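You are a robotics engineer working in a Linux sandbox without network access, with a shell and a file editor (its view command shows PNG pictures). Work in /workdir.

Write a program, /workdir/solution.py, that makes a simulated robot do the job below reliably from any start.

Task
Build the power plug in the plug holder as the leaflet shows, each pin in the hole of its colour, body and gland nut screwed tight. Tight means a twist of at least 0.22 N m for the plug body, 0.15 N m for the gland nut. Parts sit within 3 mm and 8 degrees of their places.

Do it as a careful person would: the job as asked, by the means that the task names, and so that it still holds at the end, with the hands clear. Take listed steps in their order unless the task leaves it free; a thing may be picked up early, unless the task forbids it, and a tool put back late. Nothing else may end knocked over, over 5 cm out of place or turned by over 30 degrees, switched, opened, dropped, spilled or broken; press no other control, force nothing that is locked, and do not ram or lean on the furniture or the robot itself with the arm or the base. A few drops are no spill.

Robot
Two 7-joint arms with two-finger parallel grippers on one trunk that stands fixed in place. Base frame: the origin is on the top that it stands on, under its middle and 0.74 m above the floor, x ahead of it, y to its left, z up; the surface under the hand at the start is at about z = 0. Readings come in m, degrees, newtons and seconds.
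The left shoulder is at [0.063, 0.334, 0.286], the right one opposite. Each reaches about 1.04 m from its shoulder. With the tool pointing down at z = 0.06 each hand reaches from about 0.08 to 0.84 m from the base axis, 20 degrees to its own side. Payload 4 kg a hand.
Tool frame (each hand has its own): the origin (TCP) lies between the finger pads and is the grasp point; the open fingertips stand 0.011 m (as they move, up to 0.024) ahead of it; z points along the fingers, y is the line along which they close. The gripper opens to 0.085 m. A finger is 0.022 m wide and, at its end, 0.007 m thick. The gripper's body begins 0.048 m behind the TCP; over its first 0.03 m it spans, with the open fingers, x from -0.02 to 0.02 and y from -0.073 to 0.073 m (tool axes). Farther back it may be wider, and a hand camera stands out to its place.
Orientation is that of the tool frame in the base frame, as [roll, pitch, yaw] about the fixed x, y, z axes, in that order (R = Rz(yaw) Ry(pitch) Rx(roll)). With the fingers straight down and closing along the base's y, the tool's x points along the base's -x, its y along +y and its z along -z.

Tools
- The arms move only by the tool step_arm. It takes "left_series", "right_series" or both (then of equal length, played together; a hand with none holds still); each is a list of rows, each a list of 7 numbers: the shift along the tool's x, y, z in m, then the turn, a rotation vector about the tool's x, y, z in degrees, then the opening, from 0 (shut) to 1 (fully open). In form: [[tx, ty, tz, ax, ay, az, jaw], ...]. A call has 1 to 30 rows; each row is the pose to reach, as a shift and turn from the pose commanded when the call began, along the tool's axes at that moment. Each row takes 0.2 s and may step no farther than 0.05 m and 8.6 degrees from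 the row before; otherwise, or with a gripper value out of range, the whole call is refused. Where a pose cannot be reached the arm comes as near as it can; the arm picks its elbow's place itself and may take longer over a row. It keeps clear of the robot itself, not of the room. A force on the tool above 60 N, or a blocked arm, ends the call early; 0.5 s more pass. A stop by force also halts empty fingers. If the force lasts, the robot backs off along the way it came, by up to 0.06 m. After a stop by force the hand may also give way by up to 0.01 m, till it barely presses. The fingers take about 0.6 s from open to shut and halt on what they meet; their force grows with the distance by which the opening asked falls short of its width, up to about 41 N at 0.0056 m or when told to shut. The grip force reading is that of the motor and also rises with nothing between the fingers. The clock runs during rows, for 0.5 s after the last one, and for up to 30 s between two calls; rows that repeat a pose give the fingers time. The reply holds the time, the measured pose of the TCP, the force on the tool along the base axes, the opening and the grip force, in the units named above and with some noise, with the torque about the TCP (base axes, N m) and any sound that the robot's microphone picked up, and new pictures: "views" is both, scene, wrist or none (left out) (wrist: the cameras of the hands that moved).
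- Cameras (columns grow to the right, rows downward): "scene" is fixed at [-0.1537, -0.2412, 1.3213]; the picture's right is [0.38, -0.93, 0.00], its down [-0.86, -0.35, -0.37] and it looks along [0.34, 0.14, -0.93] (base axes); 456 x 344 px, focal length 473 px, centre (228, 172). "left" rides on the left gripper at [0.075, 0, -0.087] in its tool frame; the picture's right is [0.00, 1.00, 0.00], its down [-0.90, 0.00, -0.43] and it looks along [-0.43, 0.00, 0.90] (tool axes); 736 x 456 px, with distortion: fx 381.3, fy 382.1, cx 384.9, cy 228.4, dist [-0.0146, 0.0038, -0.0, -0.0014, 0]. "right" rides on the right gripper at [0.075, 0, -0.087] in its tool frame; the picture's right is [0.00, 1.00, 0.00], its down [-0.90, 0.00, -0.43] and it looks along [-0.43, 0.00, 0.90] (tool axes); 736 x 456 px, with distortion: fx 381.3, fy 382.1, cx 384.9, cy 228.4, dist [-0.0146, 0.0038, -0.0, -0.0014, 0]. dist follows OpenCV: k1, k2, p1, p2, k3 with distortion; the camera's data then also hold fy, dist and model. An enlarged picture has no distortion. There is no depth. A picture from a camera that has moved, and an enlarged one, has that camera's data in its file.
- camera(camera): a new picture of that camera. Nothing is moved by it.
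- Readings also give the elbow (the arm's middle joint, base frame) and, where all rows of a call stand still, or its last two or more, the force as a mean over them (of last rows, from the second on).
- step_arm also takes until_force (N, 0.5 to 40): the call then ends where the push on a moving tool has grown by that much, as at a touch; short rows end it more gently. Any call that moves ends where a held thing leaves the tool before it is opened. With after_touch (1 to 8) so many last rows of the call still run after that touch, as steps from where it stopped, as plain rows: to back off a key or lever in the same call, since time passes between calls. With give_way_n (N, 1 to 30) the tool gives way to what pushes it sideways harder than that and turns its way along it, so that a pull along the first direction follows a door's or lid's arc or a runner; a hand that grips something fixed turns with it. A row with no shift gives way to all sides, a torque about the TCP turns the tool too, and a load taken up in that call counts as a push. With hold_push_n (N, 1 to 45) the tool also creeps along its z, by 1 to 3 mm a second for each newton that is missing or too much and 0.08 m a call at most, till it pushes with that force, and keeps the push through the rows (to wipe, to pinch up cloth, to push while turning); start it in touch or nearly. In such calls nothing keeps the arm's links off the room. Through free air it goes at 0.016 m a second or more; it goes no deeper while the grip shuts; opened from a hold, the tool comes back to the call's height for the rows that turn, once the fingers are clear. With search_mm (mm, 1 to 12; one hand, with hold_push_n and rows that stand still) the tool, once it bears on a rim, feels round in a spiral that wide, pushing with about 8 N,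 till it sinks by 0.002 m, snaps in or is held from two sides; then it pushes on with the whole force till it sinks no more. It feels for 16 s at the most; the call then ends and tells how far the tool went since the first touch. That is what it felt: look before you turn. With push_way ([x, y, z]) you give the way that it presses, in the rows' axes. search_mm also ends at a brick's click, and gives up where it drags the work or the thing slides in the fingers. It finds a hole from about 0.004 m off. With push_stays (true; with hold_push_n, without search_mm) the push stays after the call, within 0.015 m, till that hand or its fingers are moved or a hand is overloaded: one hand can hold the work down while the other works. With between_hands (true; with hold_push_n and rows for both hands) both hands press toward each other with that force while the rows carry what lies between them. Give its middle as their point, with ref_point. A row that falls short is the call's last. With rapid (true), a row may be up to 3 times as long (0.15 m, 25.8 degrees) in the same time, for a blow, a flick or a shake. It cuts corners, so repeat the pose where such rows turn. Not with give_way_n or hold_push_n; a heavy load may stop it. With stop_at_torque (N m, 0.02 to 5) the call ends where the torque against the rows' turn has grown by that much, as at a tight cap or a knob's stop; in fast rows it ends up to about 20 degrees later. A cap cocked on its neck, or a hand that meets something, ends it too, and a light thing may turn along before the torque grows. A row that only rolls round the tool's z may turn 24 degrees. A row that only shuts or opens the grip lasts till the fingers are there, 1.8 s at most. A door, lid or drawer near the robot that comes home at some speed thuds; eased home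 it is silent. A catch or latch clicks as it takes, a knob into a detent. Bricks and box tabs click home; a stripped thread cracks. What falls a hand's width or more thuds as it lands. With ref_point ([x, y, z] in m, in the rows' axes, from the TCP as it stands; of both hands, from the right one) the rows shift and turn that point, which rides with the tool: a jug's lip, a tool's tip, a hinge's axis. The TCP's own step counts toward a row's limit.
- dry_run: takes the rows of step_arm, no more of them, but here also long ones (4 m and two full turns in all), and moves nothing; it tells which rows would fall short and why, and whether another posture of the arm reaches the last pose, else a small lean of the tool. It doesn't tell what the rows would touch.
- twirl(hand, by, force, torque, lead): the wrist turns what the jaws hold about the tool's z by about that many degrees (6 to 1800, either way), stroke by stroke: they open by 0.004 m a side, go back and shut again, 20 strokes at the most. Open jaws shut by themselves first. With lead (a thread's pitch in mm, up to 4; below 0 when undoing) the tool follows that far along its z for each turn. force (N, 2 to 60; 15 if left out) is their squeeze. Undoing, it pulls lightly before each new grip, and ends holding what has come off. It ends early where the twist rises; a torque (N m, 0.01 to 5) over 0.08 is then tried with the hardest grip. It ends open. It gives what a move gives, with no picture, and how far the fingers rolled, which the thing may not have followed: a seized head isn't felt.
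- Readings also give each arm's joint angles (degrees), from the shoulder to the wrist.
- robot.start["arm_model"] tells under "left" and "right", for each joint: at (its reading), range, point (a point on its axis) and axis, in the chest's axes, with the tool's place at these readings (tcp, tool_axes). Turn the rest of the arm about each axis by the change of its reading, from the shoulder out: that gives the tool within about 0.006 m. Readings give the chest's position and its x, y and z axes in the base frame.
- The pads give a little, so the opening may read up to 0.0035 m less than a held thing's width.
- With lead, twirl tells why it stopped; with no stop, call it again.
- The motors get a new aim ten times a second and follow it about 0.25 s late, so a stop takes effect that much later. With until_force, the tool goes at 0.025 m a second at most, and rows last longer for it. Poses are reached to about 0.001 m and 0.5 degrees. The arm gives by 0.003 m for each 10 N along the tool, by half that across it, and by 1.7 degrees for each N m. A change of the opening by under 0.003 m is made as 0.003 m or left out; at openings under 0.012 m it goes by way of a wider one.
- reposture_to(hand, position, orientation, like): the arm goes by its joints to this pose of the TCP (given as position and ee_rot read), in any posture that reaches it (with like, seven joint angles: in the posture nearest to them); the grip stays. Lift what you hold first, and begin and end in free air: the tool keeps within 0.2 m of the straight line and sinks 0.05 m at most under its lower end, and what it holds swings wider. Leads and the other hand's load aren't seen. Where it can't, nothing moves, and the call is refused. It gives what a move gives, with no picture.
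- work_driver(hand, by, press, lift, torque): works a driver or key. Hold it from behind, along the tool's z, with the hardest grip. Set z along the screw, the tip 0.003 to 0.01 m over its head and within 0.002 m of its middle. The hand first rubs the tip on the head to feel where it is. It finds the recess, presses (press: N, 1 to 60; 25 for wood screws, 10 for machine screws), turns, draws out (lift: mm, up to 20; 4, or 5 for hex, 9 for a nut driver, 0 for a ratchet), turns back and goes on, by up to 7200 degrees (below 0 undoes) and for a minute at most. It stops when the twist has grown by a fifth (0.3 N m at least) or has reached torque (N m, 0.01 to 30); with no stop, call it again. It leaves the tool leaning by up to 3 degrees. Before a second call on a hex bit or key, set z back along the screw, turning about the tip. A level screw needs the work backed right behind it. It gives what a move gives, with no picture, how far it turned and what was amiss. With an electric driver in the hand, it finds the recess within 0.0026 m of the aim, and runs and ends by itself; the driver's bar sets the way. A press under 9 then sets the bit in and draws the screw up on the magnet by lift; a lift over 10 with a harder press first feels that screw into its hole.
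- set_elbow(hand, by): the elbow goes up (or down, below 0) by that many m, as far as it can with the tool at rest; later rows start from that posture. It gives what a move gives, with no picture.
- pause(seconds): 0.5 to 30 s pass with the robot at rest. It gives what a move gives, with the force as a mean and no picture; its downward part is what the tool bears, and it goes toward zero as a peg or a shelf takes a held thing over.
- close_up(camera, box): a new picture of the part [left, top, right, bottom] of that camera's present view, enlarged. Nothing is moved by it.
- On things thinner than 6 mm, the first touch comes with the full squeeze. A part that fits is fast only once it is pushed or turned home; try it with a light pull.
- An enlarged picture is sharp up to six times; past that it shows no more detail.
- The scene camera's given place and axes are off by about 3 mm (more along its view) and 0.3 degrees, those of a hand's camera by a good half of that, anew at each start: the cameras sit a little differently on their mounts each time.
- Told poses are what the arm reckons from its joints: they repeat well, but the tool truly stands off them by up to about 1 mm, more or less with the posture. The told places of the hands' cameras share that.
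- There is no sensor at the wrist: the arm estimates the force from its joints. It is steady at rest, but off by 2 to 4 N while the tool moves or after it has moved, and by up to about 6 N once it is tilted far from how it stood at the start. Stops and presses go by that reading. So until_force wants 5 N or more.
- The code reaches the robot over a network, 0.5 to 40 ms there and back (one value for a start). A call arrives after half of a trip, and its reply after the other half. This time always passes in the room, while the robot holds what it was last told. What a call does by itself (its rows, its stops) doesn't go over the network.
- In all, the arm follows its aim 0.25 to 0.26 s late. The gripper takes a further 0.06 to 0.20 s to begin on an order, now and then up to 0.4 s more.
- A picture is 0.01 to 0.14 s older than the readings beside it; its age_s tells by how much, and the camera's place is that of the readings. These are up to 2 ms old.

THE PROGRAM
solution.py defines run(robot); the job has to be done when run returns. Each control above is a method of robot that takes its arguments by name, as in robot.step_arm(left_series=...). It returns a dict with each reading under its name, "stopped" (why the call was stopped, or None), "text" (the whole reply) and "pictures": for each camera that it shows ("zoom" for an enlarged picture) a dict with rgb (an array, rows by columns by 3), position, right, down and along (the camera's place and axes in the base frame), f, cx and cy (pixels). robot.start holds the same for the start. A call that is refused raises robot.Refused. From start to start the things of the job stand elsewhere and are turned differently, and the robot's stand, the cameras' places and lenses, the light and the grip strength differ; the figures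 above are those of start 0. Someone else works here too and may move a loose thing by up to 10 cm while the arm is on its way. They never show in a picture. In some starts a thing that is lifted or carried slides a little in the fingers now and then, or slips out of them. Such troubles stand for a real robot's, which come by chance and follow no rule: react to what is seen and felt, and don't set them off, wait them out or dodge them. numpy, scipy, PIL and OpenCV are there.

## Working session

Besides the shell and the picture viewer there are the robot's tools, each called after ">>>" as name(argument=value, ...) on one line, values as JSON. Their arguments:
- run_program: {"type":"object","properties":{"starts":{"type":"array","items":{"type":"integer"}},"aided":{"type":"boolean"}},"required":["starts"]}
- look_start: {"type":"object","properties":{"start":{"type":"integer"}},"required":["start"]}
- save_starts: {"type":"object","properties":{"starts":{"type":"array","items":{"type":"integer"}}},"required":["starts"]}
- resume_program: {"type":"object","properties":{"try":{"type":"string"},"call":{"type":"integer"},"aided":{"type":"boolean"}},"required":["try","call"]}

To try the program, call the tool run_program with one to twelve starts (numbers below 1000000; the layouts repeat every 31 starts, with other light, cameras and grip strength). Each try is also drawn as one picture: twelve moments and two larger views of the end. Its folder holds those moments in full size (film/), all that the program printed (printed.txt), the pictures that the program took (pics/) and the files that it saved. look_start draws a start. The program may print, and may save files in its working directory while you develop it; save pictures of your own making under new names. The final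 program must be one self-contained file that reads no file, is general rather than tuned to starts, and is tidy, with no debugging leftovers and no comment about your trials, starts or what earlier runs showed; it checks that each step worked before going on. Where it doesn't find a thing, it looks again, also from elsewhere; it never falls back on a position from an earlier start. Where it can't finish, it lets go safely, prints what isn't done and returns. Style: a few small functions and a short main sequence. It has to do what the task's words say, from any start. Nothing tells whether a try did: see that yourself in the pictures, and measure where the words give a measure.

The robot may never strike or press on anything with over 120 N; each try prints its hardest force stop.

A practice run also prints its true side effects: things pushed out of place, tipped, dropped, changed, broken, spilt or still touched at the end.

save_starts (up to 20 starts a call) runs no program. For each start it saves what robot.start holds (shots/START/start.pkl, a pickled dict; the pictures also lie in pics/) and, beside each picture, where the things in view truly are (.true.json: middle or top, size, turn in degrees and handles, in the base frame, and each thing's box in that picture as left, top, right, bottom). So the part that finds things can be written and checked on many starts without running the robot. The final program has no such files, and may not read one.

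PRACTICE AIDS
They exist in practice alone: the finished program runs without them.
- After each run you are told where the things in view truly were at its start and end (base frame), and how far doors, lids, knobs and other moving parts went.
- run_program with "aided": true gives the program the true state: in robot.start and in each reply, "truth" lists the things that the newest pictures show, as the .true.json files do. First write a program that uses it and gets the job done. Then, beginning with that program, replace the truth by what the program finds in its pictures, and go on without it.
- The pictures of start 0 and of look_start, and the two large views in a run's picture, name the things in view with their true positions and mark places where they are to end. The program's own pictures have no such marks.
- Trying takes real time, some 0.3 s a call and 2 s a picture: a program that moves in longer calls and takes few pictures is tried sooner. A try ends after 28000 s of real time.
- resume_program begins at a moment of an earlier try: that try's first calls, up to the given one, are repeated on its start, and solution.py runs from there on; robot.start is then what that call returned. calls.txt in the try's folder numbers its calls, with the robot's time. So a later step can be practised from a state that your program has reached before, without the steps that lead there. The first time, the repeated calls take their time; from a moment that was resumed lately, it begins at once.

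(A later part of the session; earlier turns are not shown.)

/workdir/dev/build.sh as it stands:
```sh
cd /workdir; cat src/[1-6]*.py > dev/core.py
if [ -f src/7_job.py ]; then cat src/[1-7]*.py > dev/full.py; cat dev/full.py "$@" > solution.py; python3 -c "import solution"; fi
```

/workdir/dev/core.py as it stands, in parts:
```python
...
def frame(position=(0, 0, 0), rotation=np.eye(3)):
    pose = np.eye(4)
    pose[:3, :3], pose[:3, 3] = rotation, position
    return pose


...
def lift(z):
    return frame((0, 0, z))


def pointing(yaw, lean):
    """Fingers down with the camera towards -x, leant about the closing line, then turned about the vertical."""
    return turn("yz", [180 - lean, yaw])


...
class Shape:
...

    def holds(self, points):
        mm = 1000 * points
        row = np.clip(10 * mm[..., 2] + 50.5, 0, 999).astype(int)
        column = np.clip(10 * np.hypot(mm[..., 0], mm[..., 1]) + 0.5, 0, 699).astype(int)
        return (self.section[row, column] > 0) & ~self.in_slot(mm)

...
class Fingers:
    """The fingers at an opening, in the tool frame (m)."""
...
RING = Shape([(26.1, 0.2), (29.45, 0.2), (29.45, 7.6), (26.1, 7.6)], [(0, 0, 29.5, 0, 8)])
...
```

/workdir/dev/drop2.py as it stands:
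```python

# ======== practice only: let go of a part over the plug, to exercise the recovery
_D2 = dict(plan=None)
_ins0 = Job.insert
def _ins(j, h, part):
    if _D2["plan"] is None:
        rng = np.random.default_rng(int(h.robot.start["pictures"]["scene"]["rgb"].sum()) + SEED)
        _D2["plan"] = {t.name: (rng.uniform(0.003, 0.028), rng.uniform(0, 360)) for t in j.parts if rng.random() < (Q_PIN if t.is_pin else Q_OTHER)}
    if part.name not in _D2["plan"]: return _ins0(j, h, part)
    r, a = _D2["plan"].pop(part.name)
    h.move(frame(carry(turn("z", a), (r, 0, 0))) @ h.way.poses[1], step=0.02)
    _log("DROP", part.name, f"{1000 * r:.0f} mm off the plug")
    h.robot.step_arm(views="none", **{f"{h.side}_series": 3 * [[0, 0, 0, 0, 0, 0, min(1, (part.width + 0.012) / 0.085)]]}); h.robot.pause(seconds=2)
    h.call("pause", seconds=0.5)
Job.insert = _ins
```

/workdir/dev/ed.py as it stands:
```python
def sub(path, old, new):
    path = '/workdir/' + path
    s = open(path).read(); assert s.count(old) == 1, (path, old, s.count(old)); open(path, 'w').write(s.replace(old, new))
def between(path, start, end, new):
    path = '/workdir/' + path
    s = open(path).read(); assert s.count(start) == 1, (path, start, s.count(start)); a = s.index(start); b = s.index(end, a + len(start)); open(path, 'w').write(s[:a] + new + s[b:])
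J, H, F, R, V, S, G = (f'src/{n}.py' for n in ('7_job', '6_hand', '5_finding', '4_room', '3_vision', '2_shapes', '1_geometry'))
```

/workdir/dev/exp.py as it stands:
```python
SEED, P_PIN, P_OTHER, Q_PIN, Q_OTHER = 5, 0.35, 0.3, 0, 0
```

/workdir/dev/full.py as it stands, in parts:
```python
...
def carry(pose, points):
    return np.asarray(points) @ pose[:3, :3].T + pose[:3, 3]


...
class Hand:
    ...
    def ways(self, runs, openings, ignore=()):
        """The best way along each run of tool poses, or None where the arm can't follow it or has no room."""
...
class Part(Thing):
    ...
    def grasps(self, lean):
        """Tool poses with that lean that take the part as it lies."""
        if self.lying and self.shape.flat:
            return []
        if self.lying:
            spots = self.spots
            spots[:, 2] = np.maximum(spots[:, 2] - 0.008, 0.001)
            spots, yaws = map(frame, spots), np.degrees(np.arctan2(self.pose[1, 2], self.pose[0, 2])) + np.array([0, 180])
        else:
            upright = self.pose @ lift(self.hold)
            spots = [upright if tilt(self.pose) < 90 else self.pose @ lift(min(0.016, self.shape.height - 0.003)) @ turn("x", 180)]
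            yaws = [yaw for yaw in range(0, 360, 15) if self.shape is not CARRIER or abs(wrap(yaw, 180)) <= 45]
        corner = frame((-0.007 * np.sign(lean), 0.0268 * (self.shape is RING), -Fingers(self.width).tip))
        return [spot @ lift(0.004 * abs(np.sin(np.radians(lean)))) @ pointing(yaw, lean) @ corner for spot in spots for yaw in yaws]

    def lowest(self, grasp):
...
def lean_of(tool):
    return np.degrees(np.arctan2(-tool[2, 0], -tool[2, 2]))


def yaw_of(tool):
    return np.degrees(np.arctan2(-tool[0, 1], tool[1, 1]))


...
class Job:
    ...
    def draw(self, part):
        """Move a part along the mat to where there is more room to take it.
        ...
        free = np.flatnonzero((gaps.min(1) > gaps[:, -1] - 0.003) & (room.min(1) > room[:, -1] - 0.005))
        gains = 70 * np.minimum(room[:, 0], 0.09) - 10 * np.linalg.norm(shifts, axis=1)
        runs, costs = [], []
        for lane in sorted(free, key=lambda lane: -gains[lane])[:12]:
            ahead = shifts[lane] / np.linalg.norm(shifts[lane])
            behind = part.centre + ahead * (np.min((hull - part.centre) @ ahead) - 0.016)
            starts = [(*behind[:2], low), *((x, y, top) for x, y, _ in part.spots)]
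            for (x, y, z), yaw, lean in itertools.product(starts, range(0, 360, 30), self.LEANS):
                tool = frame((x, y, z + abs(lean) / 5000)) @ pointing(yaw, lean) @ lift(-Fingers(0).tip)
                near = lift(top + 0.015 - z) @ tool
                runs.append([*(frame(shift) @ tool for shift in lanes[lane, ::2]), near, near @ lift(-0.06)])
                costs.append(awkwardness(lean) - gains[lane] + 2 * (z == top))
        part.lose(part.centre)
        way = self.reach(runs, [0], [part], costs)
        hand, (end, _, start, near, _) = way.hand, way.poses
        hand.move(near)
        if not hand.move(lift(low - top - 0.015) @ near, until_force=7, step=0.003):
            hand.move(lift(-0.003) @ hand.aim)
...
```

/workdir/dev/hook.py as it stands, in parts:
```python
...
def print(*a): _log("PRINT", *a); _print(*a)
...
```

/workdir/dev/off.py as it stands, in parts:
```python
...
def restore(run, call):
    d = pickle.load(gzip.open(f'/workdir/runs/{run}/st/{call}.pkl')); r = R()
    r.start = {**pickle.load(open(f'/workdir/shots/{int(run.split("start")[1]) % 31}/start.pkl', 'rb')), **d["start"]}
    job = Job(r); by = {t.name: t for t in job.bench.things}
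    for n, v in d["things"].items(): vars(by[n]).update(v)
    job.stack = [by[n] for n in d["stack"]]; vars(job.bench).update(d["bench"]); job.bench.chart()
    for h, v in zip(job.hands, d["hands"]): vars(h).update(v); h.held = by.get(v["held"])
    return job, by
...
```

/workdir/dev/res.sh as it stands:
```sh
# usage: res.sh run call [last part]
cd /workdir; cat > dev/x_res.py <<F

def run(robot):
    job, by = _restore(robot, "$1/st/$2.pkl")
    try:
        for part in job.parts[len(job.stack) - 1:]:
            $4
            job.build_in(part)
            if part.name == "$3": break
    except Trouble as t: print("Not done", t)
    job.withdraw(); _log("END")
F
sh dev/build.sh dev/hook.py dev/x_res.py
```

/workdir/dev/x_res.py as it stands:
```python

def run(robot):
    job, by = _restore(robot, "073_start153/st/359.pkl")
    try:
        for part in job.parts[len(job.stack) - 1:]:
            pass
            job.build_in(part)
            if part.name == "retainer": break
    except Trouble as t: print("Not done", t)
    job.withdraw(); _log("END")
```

View /workdir/dev/a.png

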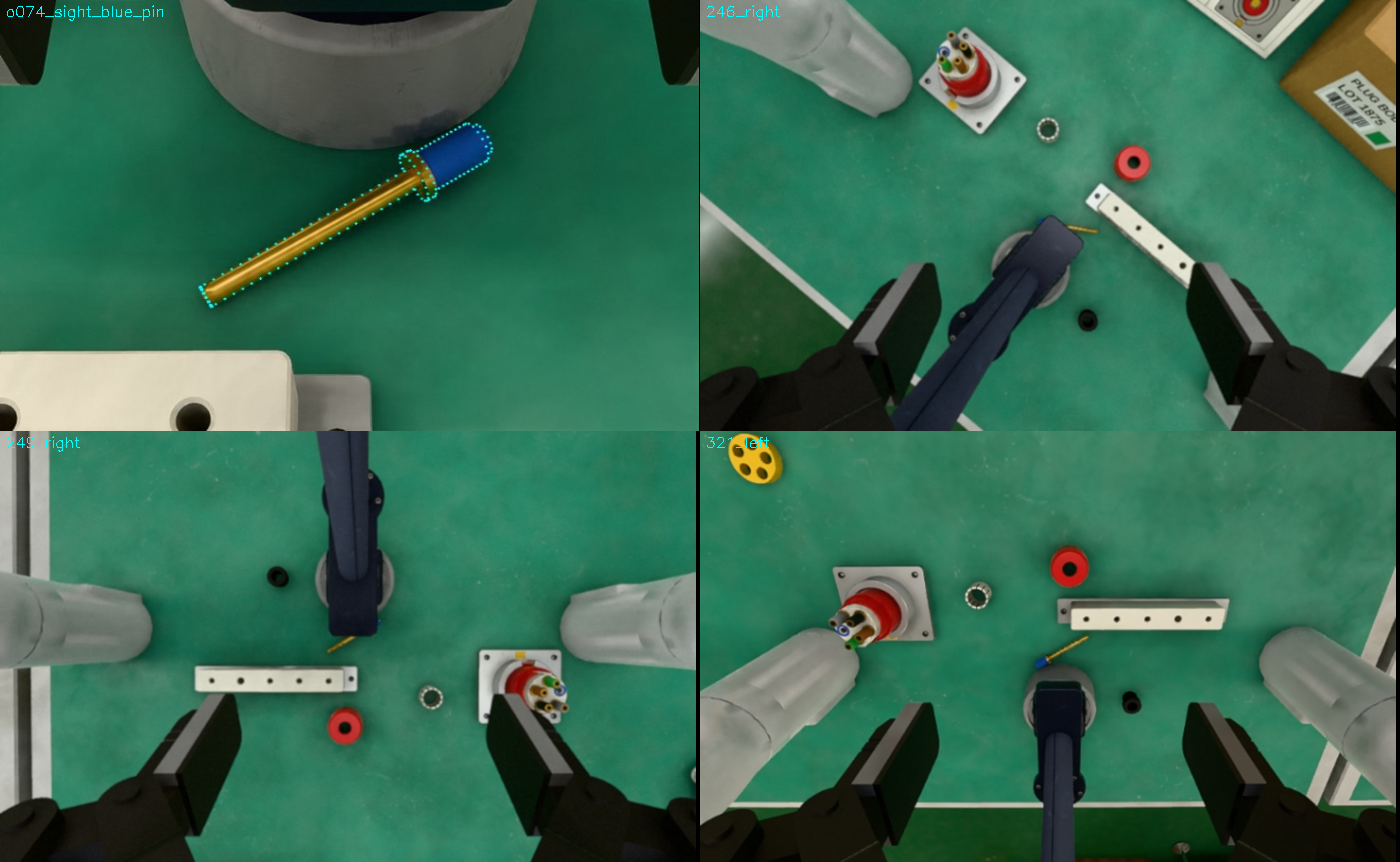

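```bash
cd /workdir/dev; python3 - <<'E'
from ed import *
sub(J, '''                tool = frame((x, y, z + abs(lean) / 5000)) @ pointing(yaw, lean) @ lift(-Fingers(0).tip)
''', '''                tool = frame((x, y, z)) @ Fingers(0).touching(yaw, lean)
''')
sub(J, '''        corner = frame((-0.007 * np.sign(lean), 0.0268 * (self.shape is RING), -Fingers(self.width).tip))
        return [spot @ lift(0.004 * abs(np.sin(np.radians(lean)))) @ pointing(yaw, lean) @ corner for spot in spots for yaw in yaws]
''', '''        wall = frame((0, 0.0268 * (self.shape is RING), 0))
        return [spot @ Fingers(self.width).touching(yaw, lean) @ wall for spot in spots for yaw in yaws]
''')
sub(S, '''    def holds(self, points):
        x, y, back =''', '''    def touching(self, yaw, lean):
        """The tool pose in which the lowest part of the fingertips is at the origin."""
        return lift(0.004 * abs(np.sin(np.radians(lean)))) @ pointing(yaw, lean) @ frame((-0.007 * np.sign(lean), 0, -self.tip))

    def holds(self, points):
        x, y, back =''')
E
cd ..; sh dev/res.sh 073_start161 281 "blue pin" pass
```

```text
(no output)
```

>>> resume_program(try="073_start161", call=281, aided=true)

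```text
start 161: the program ran to its end; ended at 1466 s after 424 calls; force stops 0; side effects: none; picture: runs/075_start161/film.png
truly, at the start (base frame, m): plug shell middle [0.295, 0.23, 0.032], turned -79.0 degrees; contact carrier middle [0.013, 0.179, 0.015], turned -38.0 degrees; pin retainer middle [0.309, 0.335, 0.006], turned 76.0 degrees; sealing ring middle [0.026, 0.422, 0.004], turned 175.0 degrees; clamping cage middle [0.154, 0.102, 0.012], turned 144.0 degrees; cable grommet middle [-0.007, -0.104, 0.013], turned 51.0 degrees; plug body middle [0.279, 0.493, 0.03], turned -133.0 degrees; gland nut middle [0.191, -0.013, 0.017], turned -152.0 degrees; parts carton middle [0.505, 0.56, 0.075], turned -87.0 degrees; leaflet middle [0.507, 0.154, 0.133], turned -86.0 degrees; parts carton middle [0.505, -0.24, 0.075], turned -92.0 degrees
truly, at the end (base frame, m): plug shell middle [0.138, 0.225, 0.042], turned -90.0 degrees; contact carrier middle [0.139, 0.225, 0.069], turned -90.0 degrees; green contact pin middle [0.126, 0.225, 0.062], turned 151.0 degrees; brown contact pin middle [0.136, 0.211, 0.063], turned -164.0 degrees; black contact pin middle [0.152, 0.216, 0.063], turned -135.0 degrees; grey contact pin middle [0.152, 0.234, 0.063], turned -164.0 degrees; blue contact pin middle [0.068, -0.003, 0.005], turned -147.0 degrees; pin retainer middle [0.309, 0.335, 0.006], turned 76.0 degrees; clamping cage middle [0.154, 0.102, 0.012], turned 144.0 degrees; cable grommet middle [-0.007, -0.104, 0.013], turned 51.0 degrees; plug body middle [0.279, 0.493, 0.03], turned -133.0 degrees; gland nut middle [0.191, -0.013, 0.017], turned -152.0 degrees
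Not done practice cap
```

```bash
cd /workdir; grep -E "draw|STOP|search|PRINT|SHORT" runs/075_start161/log.txt | grep -v STATE | cut -c1-170 | head -40; cat > dev/t29.py <<'E'
from off import *
job, by = restore("073_start161", 281)
p = by["blue pin"]; print(p.pose, p.spots)
import full
def reach(self, runs, openings, ignore=(), extra=0):
    runs=np.array(runs); print(len(runs))
    for hand in self.hands:
        ws = hand.ways(runs, openings, ignore)
        for w,c,r in sorted([(w,c,r) for w,c,r in zip(ws, extra, runs) if w], key=lambda t:t[0].cost+t[1])[:12]:
            tip=lambda t: (carry(t,(0,0,Fingers(0).tip))*1000).round()
            print(hand.side, round(w.cost,2), round(c,2), "lean", round(lean_of(r[0])), "yaw", round(yaw_of(r[0])), tip(r[2]), "->", tip(r[0]))
    raise SystemExit
Job.reach = reach
job.draw(p)
E
cd dev; python3 t29.py
```

```text
 506.5 #3   search 1   [[1.4, 0.9, -1.8], [-1.4, -0.0, -2.3]] [0.3s]
 523.4 #8      step_arm STOP stopped in row 11 (left hand): until_force [1.1 0.2 0.6] z 0.0314 []
 530.0 #11  draw blue pin from [73. -4.  9.] left lean -30 yaw 0 cost 2.11 at [109.83  59.34  43.48] [4.8s]
 584.4 #38  search 7 blue pin [ 326. -428.    7.] tilt 90; true [71. -3.  5.] yaw 124 tilt 87  [[1.7, 0.9, -2.3], [-1.4, -0.0, -2.3]] [8.7s]
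 670.7 #75  search 6 blue pin [ 410. -147.    7.] tilt 90; true [71. -3.  5.] yaw 124 tilt 87  [[1.7, 0.9, -2.3], [-1.4, -0.0, -2.3]] [6.1s]
 715.6 #98  search 4 blue pin [464. -58.   7.] tilt 90; true [71. -3.  5.] yaw 124 tilt 87  [[1.7, 0.9, -2.3], [-1.4, -0.0, -2.3]] [3.7s]
 746.9 #111 draw blue pin from [461. -66.   7.] right lean 30 yaw -30 cost 0.24 at [277.12 -58.24  40.76] [2.8s]
 809.2 #143 search 7 blue pin [484. 418.   7.] tilt 90; true [71. -3.  5.] yaw 124 tilt 87  [[1.7, 0.9, -2.3], [-1.7, -0.0, -1.9]] [6.2s]
 867.4 #168 search 7 blue pin [448. 417.   7.] tilt 90; true [71. -3.  5.] yaw 124 tilt 87  [[1.7, 0.9, -2.3], [-1.7, -0.0, -1.9]] [6.4s]
 969.1 #214 search 7 blue pin [503. 421.   7.] tilt 90; true [71. -3.  5.] yaw 124 tilt 87  [[1.7, 0.9, -2.4], [-1.7, -0.0, -1.9]] [6.2s]
1027.0 #240 search 7 blue pin [512. 420.   7.] tilt 90; true [71. -3.  5.] yaw 124 tilt 87  [[1.7, 0.9, -2.4], [-1.7, -0.0, -1.9]] [6.0s]
1075.6 #262 search 6 blue pin [500. 392.   7.] tilt 90; true [71. -3.  5.] yaw 124 tilt 87  [[1.7, 0.9, -2.4], [-1.7, -0.0, -1.9]] [4.4s]
1145.0 #291 search 8 blue pin [70. -2.  7.] tilt 90; true [71. -3.  5.] yaw 124 tilt 87  [[1.7, 0.9, -2.4], [-1.7, -0.0, -1.9]] [7.9s]
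1181.0 #299    step_arm STOP stopped in row 10 (left hand): until_force [0.7 1.3 0.5] z 0.0314 []
1187.6 #302 draw blue pin from [72. -3.  8.] left lean -30 yaw 0 cost 2.45 at [108.5   59.77  42.13] [4.9s]
1248.4 #333 search 7 blue pin [466. 374.   7.] tilt 90; true [69. -2.  5.] yaw 124 tilt 87  [[1.7, 0.9, -2.4], [-1.7, -0.0, -1.9]] [6.4s]
1355.7 #382 search 8 blue pin [69. -3.  7.] tilt 90; true [69. -2.  5.] yaw 124 tilt 87  [[1.7, 0.9, -2.4], [-1.7, -0.0, -1.9]] [8.4s]
1396.4 #391    step_arm STOP stopped in row 11 (left hand): until_force [1.4 0.7 0.2] z 0.0308 []
1403.7 #394 draw blue pin from [71. -3.  9.] left lean -30 yaw 0 cost 2.36 at [107.62  60.1   44.19] [6.2s]
1459.5 #421 PRINT Not done practice cap
[[-0.04 -0.86 -0.5   0.09]
 [ 0.06 -0.51  0.86 -0.04]
 [-1.   -0.    0.07  0.01]
 [ 0.    0.    0.    1.  ]] [[ 0.06  0.03  0.01]
 [ 0.07  0.    0.01]
 [ 0.08 -0.01  0.01]
 [ 0.09 -0.03  0.01]]
4860
left 1.39 0.67 lean -30 yaw 0 [ 82. -29.  23.] -> [98. 59. 23.]
left 1.51 0.67 lean -30 yaw -30 [ 83. -26.  23.] -> [99. 62. 23.]
left 1.52 0.97 lean 30 yaw 180 [ 82. -29.  23.] -> [98. 59. 23.]
left 1.71 0.9 lean -30 yaw 0 [ 82. -29.  23.] -> [ 56. 118.  23.]
left 1.66 0.97 lean 30 yaw 150 [ 83. -26.  23.] -> [99. 62. 23.]
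left 2.02 0.67 lean -30 yaw 0 [ 73. -14.  23.] -> [89. 75. 23.]
left 1.73 1.12 lean -45 yaw 0 [65.  2. 25.] -> [81. 90. 25.]
left 1.82 1.2 lean 30 yaw 180 [ 82. -29.  23.] -> [ 56. 118.  23.]
left 2.15 0.97 lean 30 yaw 180 [ 73. -14.  23.] -> [89. 75. 23.]
left 1.59 1.59 lean -30 yaw 0 [ 82. -29.  23.] -> [67. 59. 23.]
left 2.08 1.12 lean -45 yaw 0 [ 74. -14.  25.] -> [90. 75. 25.]
left 1.47 1.73 lean -30 yaw 0 [ 82. -29.  23.] -> [89. 10. 23.]
right 1.23 0.67 lean -30 yaw 0 [ 82. -29.  23.] -> [98. 59. 23.]
right 1.39 0.97 lean 30 yaw 180 [ 82. -29.  23.] -> [98. 59. 23.]
right 1.58 0.9 lean -30 yaw 0 [ 82. -29.  23.] -> [ 56. 118.  23.]
right 1.85 0.67 lean -30 yaw 0 [ 73. -14.  23.] -> [89. 75. 23.]
right 1.52 1.12 lean -45 yaw 0 [65.  2. 25.] -> [81. 90. 25.]
right 1.87 0.9 lean -30 yaw 0 [ 73. -14.  23.] -> [ 47. 134.  23.]
right 1.67 1.2 lean 30 yaw 180 [ 82. -29.  23.] -> [ 56. 118.  23.]
right 2.22 0.67 lean -30 yaw 30 [ 83. -32.  23.] -> [99. 56. 23.]
right 2.02 0.97 lean 30 yaw 180 [ 73. -14.  23.] -> [89. 75. 23.]
right 1.43 1.59 lean -30 yaw 0 [ 82. -29.  23.] -> [67. 59. 23.]
right 1.31 1.73 lean -30 yaw 0 [ 82. -29.  23.] -> [89. 10. 23.]
right 2.18 0.9 lean -30 yaw 30 [ 83. -32.  23.] -> [ 57. 115.  23.]
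```

```bash
cd /workdir; cp dev/src_v6/7_job.py dev/src_v6/2_shapes.py src/; diff -r src dev/src_v6; awk 'length > 130 {print FILENAME": "FNR": "length}' src/*.py | wc -l;  awk 'length > 120 {print FILENAME": "FNR": "length}' src/*.py | wc -l; python3 -m pyflakes --version; python3 -m black --version; python3 -m pycodestyle --version; python3 --version
```

```text
diff -r src/5_finding.py dev/src_v6/5_finding.py
67c67
<         return spins[:1] + [spin @ laid(shape) for spin in spins[:12]]
---
>         return spins[:1]
26
69
Python 3.13.15
python3.13: No module named pyflakes
python3.13: No module named black
python3.13: No module named pycodestyle
```

```bash
cd /workdir; grep -l Traceback runs/0[4-7]*/log.txt | head; for f in $(grep -l Traceback runs/0[4-7]*/log.txt); do tail -3 $f | cut -c1-160; done; cat runs/06[6-9]*/printed.txt runs/07*/printed.txt | grep -i -E "warn|error" | sort | uniq -c | head; sed -n 121,200p dev/hook.py | cut -c1-220; df -h /workdir | tail -1
```

```text
    setattr(Job, name, new)
for _n in ("build_in", "unhook", "find_again", "draw", "inspect"): _before(_n)
def _restore(robot, path):
    d = _pk.load(_gz.open("/workdir/runs/" + path)); spy = _Spy(robot); spy.start = {**robot.start, **d["start"], "pictures": d["pictures"]}
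    job = Job(spy); by = {t.name: t for t in job.bench.things}
    for n, v in d["things"].items(): vars(by[n]).update(v)
    job.stack = [by[n] for n in d["stack"]]; vars(job.bench).update(d["bench"]); job.bench.chart()
    for h, v in zip(job.hands, d["hands"]): vars(h).update(v); h.held = by.get(v["held"])
    return job, by
def _say(hand, *names):
    hand.robot.camera(camera=hand.side)
    return " | ".join(n + " " + _true(n)[5:] for n in names)
class _Cap(Exception): pass
_call0 = Hand.call
def _capped(h, *a, **k):
    if _S["calls"] - _S.get("since", 0) > 420: _S["since"] = _S["calls"]; raise _Cap
    return _call0(h, *a, **k)
Hand.call = _capped
_build0 = Job.build_in
def _build1(j, part):
    _S["since"] = _S["calls"]
    try: _build0(j, part)
    except _Cap: raise Trouble("practice cap") from None
Job.build_in = _build1
/dev/vda        252G   13G   69G  16% /
```

```bash
cd /workdir; awk 'length > 120 {print substr(FILENAME,5,1)":"FNR": "$0}' src/*.py
```

```text
1:17: from scipy.ndimage import binary_dilation, binary_erosion, binary_fill_holes, binary_opening, distance_transform_edt, label
2:15:         pieces.append(a + (b - a) * ((np.arange(count)[:, None] + 0.5) / count + np.array([-0.1, 0.1]) / length)[..., None])
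2:39:         self.hulls = [np.vstack([r * rounds + np.sign(rounds) * [a, b, 0] + [0, 0, z] for z in ends]) for a, b, r, *ends in self.blocks]
2:73:                          [(0, 0, shaft, 0, length - 21), (0, 0, 6.7, length - 21, length - 18), (0, 0, 5.5, length - 18, length)],
2:121: PIN_COLOURS = {"green": (25, 140, 55), "brown": (125, 70, 30), "black": (30, 32, 32), "grey": (140, 145, 148), "blue": (20, 85, 190)}
2:130: RACK = Rack([[0, 0]], [(17, 112, 0, 0, 4), (13.5, 95, 0, 0, 36)], [mirrored((13.5, 0, 36), (13.5, 95, 36), (-13.5, 95, 36), (-13.5, 0, 36))])
2:131: SHELL = Shape([(24.9, 0), (28.8, 0), [28.8, 39], [29.55, 40.5], (29.55, 47), (25.7, 47), (25.7, 63.3), (25, 64), (23.8, 64),
2:135:                mirrored((28.2, 6.7, 20), (33, 6.7, 20), (33, 0, 20)), mirrored((33, 6.7, 20), (33, 6.7, 1), (33, 0, 1))],
2:140:                  *(circle(3.3, 0, *hole) for hole in HOLES[1:]), mirrored((22, 5.35, 30), (24.8, 5.35, 30), (24.8, 0, 30))])
2:145: BODY = Shape([(26.8, 0), (29.4, 0), (29.4, 42), (18.7, 62.5), [18.7, 64.5], [17.2, 64.5], (17.2, 78.8), (14.6, 78.8), [14.6, 60],
2:148: GROMMET = Shape([[7, 0], [10.7, 0], (11.35, 0.7), [11.35, 16], (13.45, 16), (13.45, 24.3), [12.4, 25], [7.8, 25], (7.05, 24.2)],
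3:7:         self.lens = np.array([[picture["f"], 0, picture["cx"]], [0, picture.get("fy", picture["f"]), picture["cy"]], [0, 0, 1.0]])
3:51:         tint, rich, bright = np.percentile([hue[teal], saturation[teal], value[teal]], 60, axis=1) if teal.any() else (160, 0.6, 0.5)
3:54:         masks = {"mat": mat, "any": ~mat, "light": pale & ~dark, "black": dark, "yellow": ~pale & ~dark & (hue > 17) & (hue < 90),
3:102:     return np.stack([view.pixels(carry(nudge(six, pivot), points)) - view.pixels(points) for six in 1e-5 * np.eye(6)], -1) / 1e-5
4:51:             (frame((-0.02, 0, 0)), (0.093, 0.028, 0, 0.085, 0.11)), (frame((-0.12, 0, 0)), (0.04, 0.09, 0.06, 0.8, 1.1)),
4:52:             (lift(0.1) @ turn("y", -10.5) @ frame((-0.3, 0, 0)), (0.3, 0, 0.026, 0, 0.75))]  # no arm reaches round its back
4:53:     SLOPE = ((0, 0.04), (2, 0.07), (4, 0.11), (7, 0.28))  # how high the leaning leaflet may be, so many cells behind its foot
4:69:         self.mat = binary_fill_holes(self.seen & binary_dilation(patches == np.bincount(front[front > 0], minlength=1).argmax()))
4:74:         self.fence_off(~binary_fill_holes(self.mat | self.covered()) & (self.GRID[..., 0] > 0.3), across.min(initial=0), across.max(initial=0))
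4:77:         """Keep the arms from the stock's cells and all behind them, from the next bench, and from the shelf at the left."""
4:83:         zones += [(stock & ~leaflet | (y < right - 0.05), 0.16), (behind[18] | (x > 0.05) & ((y < right - 0.25) | (y > left)), 2.0)]
4:84:         self.fences = [(self.CELL * (distance_transform_edt(~cells) - distance_transform_edt(cells)), top) for cells, top in zones]
4:104:         share, pulls = np.linspace(0, 1, len(line))[:, None], np.array(list(itertools.product(np.arange(-3, 4) / 10, repeat=4)))[:, None]
4:133:         self.tool = frame(np.array(model["tcp"]) + chest, Rotation.from_matrix(np.array(model["tool_axes"]).T).as_matrix())
5:16:     Reach and grain are in mm. The score is 1 at best, 0 where the place is hidden, and below 0 where there is only mat."""
5:27:     colour, mat = (cv2.warpAffine(view.masks[name], crop[:2] + [0, 0, reach], size + 2 * reach) for name in (thing.colour, "mat"))
5:31:     return score, frame(view.at_height(view.pixels(middle) + (np.array(shift) - reach) / scale, middle[2]) - middle) @ pose
5:48:         if 0.3 * size < extent < 2.5 * size + 30 and area * scale ** 2 > 4 * size and off_mat[bench.cells(middle)] < 0.07:
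5:107:                 if score > 0.15 and free and all(np.linalg.norm(pivot[:3, 3] - miss) > 0.015 for miss in thing.mistaken):
5:108:                     pose = best(match(view, thing, nudge([0, 0, 0, 0, 0, angle], pivot) @ pose, 6) for angle in np.arange(-4, 5) / 30)[1]
5:110:                     found.append((max(scores) + min(0, *scores) + 0.04 * (tilt(pose) < 45) - 0.15 * (tilt(pose) > 135), pose))
6:46:         return np.vstack([self.arm.column, *(link[0] for link in links), carry_balls(tools[0], Fingers(0.085).balls()[-16:])])
6:121:             if not len(left) and good.all() and np.abs(np.diff(solved, axis=0)).max() < 0.5 and self.keeps_clear(solved, 0.005):
6:138:             chain = shortest_chain(nodes * [3, 3, 2, 2, 1, 1, 0.5], lambda leg: self.keeps_clear(between(*nodes[leg], 0.04), margin))
6:189:         """Go to the tool pose by the joints, or else along the path that the tool would take. Tells whether it got there."""
6:192:             stopped = self.call("reposture_to", hand=self.side, position=tool[:3, 3].tolist(), orientation=angles.tolist(),
6:201:         stages = np.vstack([np.linspace(a, b, 2 + int(np.abs(b - a)[:6].max() / 0.9))[1:] for a, b in itertools.pairwise(corners)])
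6:245:             score, motion = fit(view, [(Bare(Fingers(Fingers.OPEN)), np.eye(4))], view.pose, [1.5, 1.5, 2, 0.12, 0.12, 0.12])
7:30:         return carry(self.pose, [(0, 0, z) for z in ((0.076, 0.048, 0.03, 0.012) if self.is_pin else [self.hold + 0.005])])
7:42:         self.pose = pose @ turn("z", np.degrees(np.arctan2(-pose[2, 1], -pose[2, 0])) if self.lying else self.misturn(spin) - spin)
7:70:             spots, yaws = map(frame, spots), np.degrees(np.arctan2(self.pose[1, 2], self.pose[0, 2])) + np.array([0, 180])
7:73:             spots = [upright if tilt(self.pose) < 90 else self.pose @ lift(min(0.016, self.shape.height - 0.003)) @ turn("x", 180)]
7:76:         return [spot @ lift(0.004 * abs(np.sin(np.radians(lean)))) @ pointing(yaw, lean) @ corner for spot in spots for yaw in yaws]
7:110:     return [pose for i, pose in enumerate(poses) if all(pose[:3, 2] @ other[:3, 2] < 0.97 for other in poses[:i])][:count]
7:197:         return self.reach(tools[:, None], [Fingers.OPEN], extra=hidden + 0.015 * np.abs(turns) + 0.04 * np.abs(leans - leans[0])).hand
7:200:         """Look down from one viewpoint after another, the first few at least, till all things are found. Gives the views."""
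7:229:         self.holder.pose = max(sides, key=lambda pose: sum(sample(view.masks["yellow"], view.pixels(carry(pose, mark))).sum() for view in views))
7:241:                 fronts = [0.0053 * (view.eye - pose[:3, 3]) / np.linalg.norm((view.eye - pose[:3, 3])[:2]) * [1, 1, 0] for pose in poses]
7:242:                 sleeves = [carry(pose, np.linspace((0, 0, 0.069), (0, 0, 0.079), 9)) + front for pose, front in zip(poses, fronts)]
7:256:             poses += [measure(view, outline, [pose], [12, 12, 12, 8, 8, 0.01], hiding)[1] for pose in perches(shape, self.peak)]
7:307:         for slide, swing in ((0, 0), (0.004, 0), (0.008, 0), *((0.002, swing) for swing in (-0.16, -0.1, -0.05, 0.05, 0.1, 0.16))):
7:309:             score, motion = fit(view, [(part.shape, start)], pivot, doubt * np.array([1.5, 0.5, 1.5, 0.3, 2, 2 if part.spins else 0.3]), hiding)
7:324:         """For each grasp, the best way to seat the part: from beside the plug, where the camera sees both, over it and down."""
7:335:                 runs.append([lift(max(0, part.clear - part.lowest(grasp))) @ seated, above, frame(aside / 2) @ above, frame(aside) @ above])
7:348:                 run.insert(0, frame(tool[:3, 3]) @ pointing(yaw_of(tool), np.copysign(45, -pose[0, 2] * np.cos(np.radians(yaw_of(tool))))))
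7:349:             runs = [frame(spot) @ turn("z", yaw) @ run for spot in spots[np.argsort(far)[:12]] for yaw in range(0, 360, 30)]
7:362:                 runs.append(part.pose @ turn("z", roll) @ inv(part.pose) @ [tool, lift(0.015) @ tool, near, near @ lift(-0.07)])
7:367:         """The best way to take the part so that it can be seated, or else so that it can be set down in a better place."""
7:374:             picks = [way for way in picks if part.seatable(inv(part.pose) @ way.poses[0]) and not (part.spins and part.lying)]
7:375:             for pick, placing in zip(picks, self.placings(hand, part, [inv(part.pose) @ way.poses[0] for way in picks])):
7:377:                     cost = pick.cost + placing.cost + 0.2 * hand.parked + awkwardness(lean) / 2 + awkwardness(lean_of(placing.poses[0]))
7:412:         shifts = [carry(turn("z", bearing), (length, 0, 0)) for bearing in range(0, 360, 20) for length in (0.04, 0.09, 0.15)]
7:438:         """First look at the mat round a part that can't be taken, and allow for a closer fit. Failing that, move the part."""
7:491:         hiding = [piece for piece in self.pieces if piece[1] is not part.base.pose] + hand.fingers + [(part.shape, held)]
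7:501:         if (hand.pose - seated)[2, 3] < part.slack + 0.012 * bool(part.thread):  # a thread that has caught would pull the plug out
7:526:         """Bring a hand over the part on the plug along the best of the runs. Gives the hand, and the run as measured from there."""
7:537:         hand, _ = self.over_plug(part, [[spot @ pointing(yaw + angle, 0)] for angle in yaws], extra=0.02 * np.maximum(swing - np.abs(wrap(yaws)), 0))
7:543:             poses, spread = [part.place @ lift(height) for height in (0.008, 0.018)], [1, 1, 3, 1, 1, 3 if part.spins else 0.01]
```

```bash
cd /workdir; python3 - <<'E'
import glob, cv2, numpy as np, re
seen={}
for d in sorted(glob.glob('runs/06[689]_start*')+glob.glob('runs/073_start*')):
    k=int(d.split('start')[1])%31
    f=sorted(glob.glob(d+'/o*check_carrier.jpg'))
    if f: seen.setdefault(k,f[-1])
ims=[]
for k in sorted(seen):
    im=cv2.imread(seen[k]); h,w=im.shape[:2]; c=im[max(0,h//2-170):h//2+170, w//2-170:w//2+170]; c=cv2.resize(c,(180,180),interpolation=cv2.INTER_AREA)
    cv2.putText(c,str(k),(3,14),0,0.5,(255,255,0),1); ims.append(c)
print(len(ims))
while len(ims)%8: ims.append(np.zeros_like(ims[0]))
cv2.imwrite('dev/a.png',np.vstack([np.hstack(ims[i:i+8]) for i in range(0,len(ims),8)]))
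E
```

```text
31
```

View /workdir/dev/a.png

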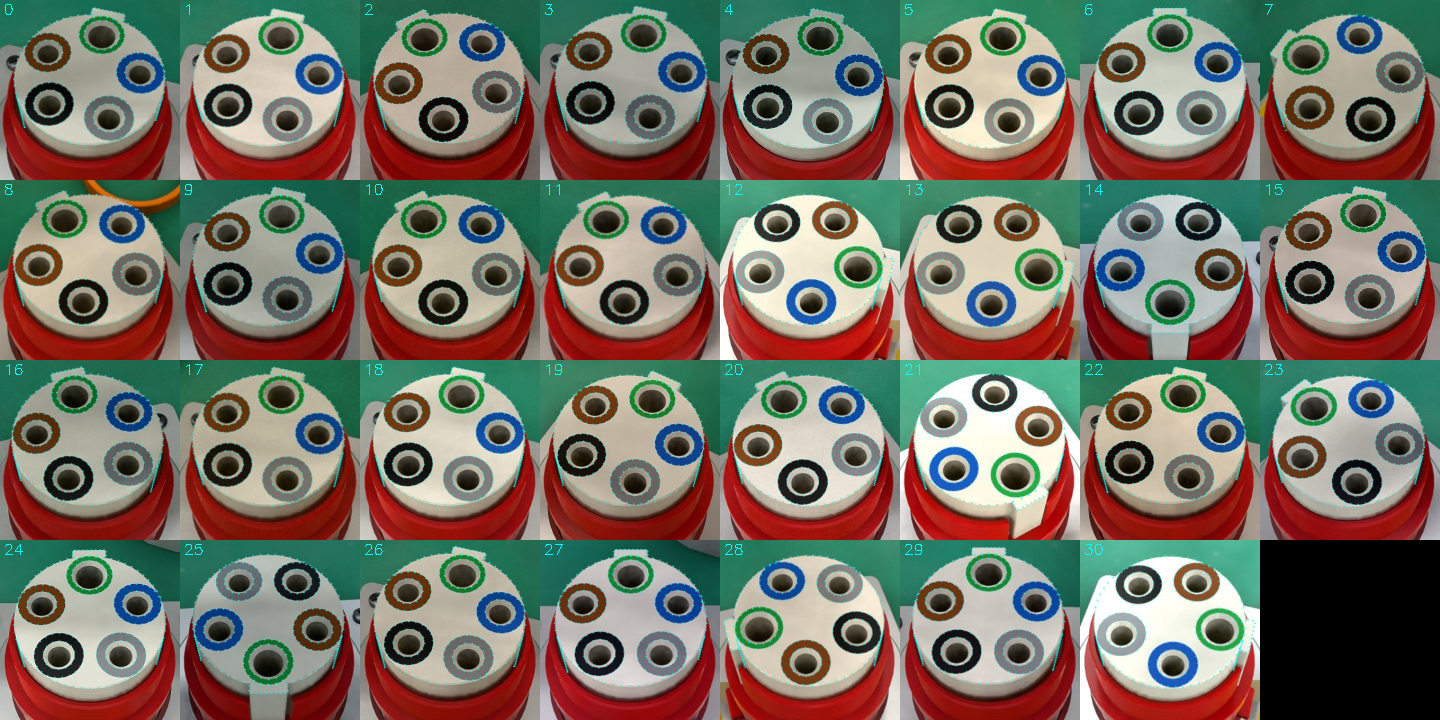

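```bash
cd /workdir; cat > dev/rec.py <<'E'

# ======== practice only: record every call and reply
def _pack(o):
    o = dict(o); o["pictures"] = {k: {**p, "rgb": cv2.imencode(".png", p["rgb"], [16, 1])[1]} for k, p in (o.get("pictures") or {}).items()}
    return o
class _Rec:
    def __init__(s, r): s.r, s.start, s.Refused = r, r.start, r.Refused; s.f = open("tape.pkl", "wb"); _pk.dump(_pack(r.start), s.f)
    def __getattr__(s, name):
        def f(**k):
            try: o = getattr(s.r, name)(**k)
            except s.r.Refused as e:
                _pk.dump((name, k, str(e)), s.f); raise
            _pk.dump((name, k, _pack(o)), s.f); s.f.flush(); return o
        return f
_run_rec = run
def run(robot): _run_rec(_Rec(robot))
E
echo 'SEED, P_PIN, P_OTHER, Q_PIN, Q_OTHER = 6, 0.2, 0.22, 0.1, 0.15' > dev/exp.py
rm -rf dev/src_v6; cp -r src dev/src_v6; sh dev/build.sh dev/hook.py dev/drop.py dev/drop2.py dev/exp.py dev/rec.py
```

```text
(no output)
```

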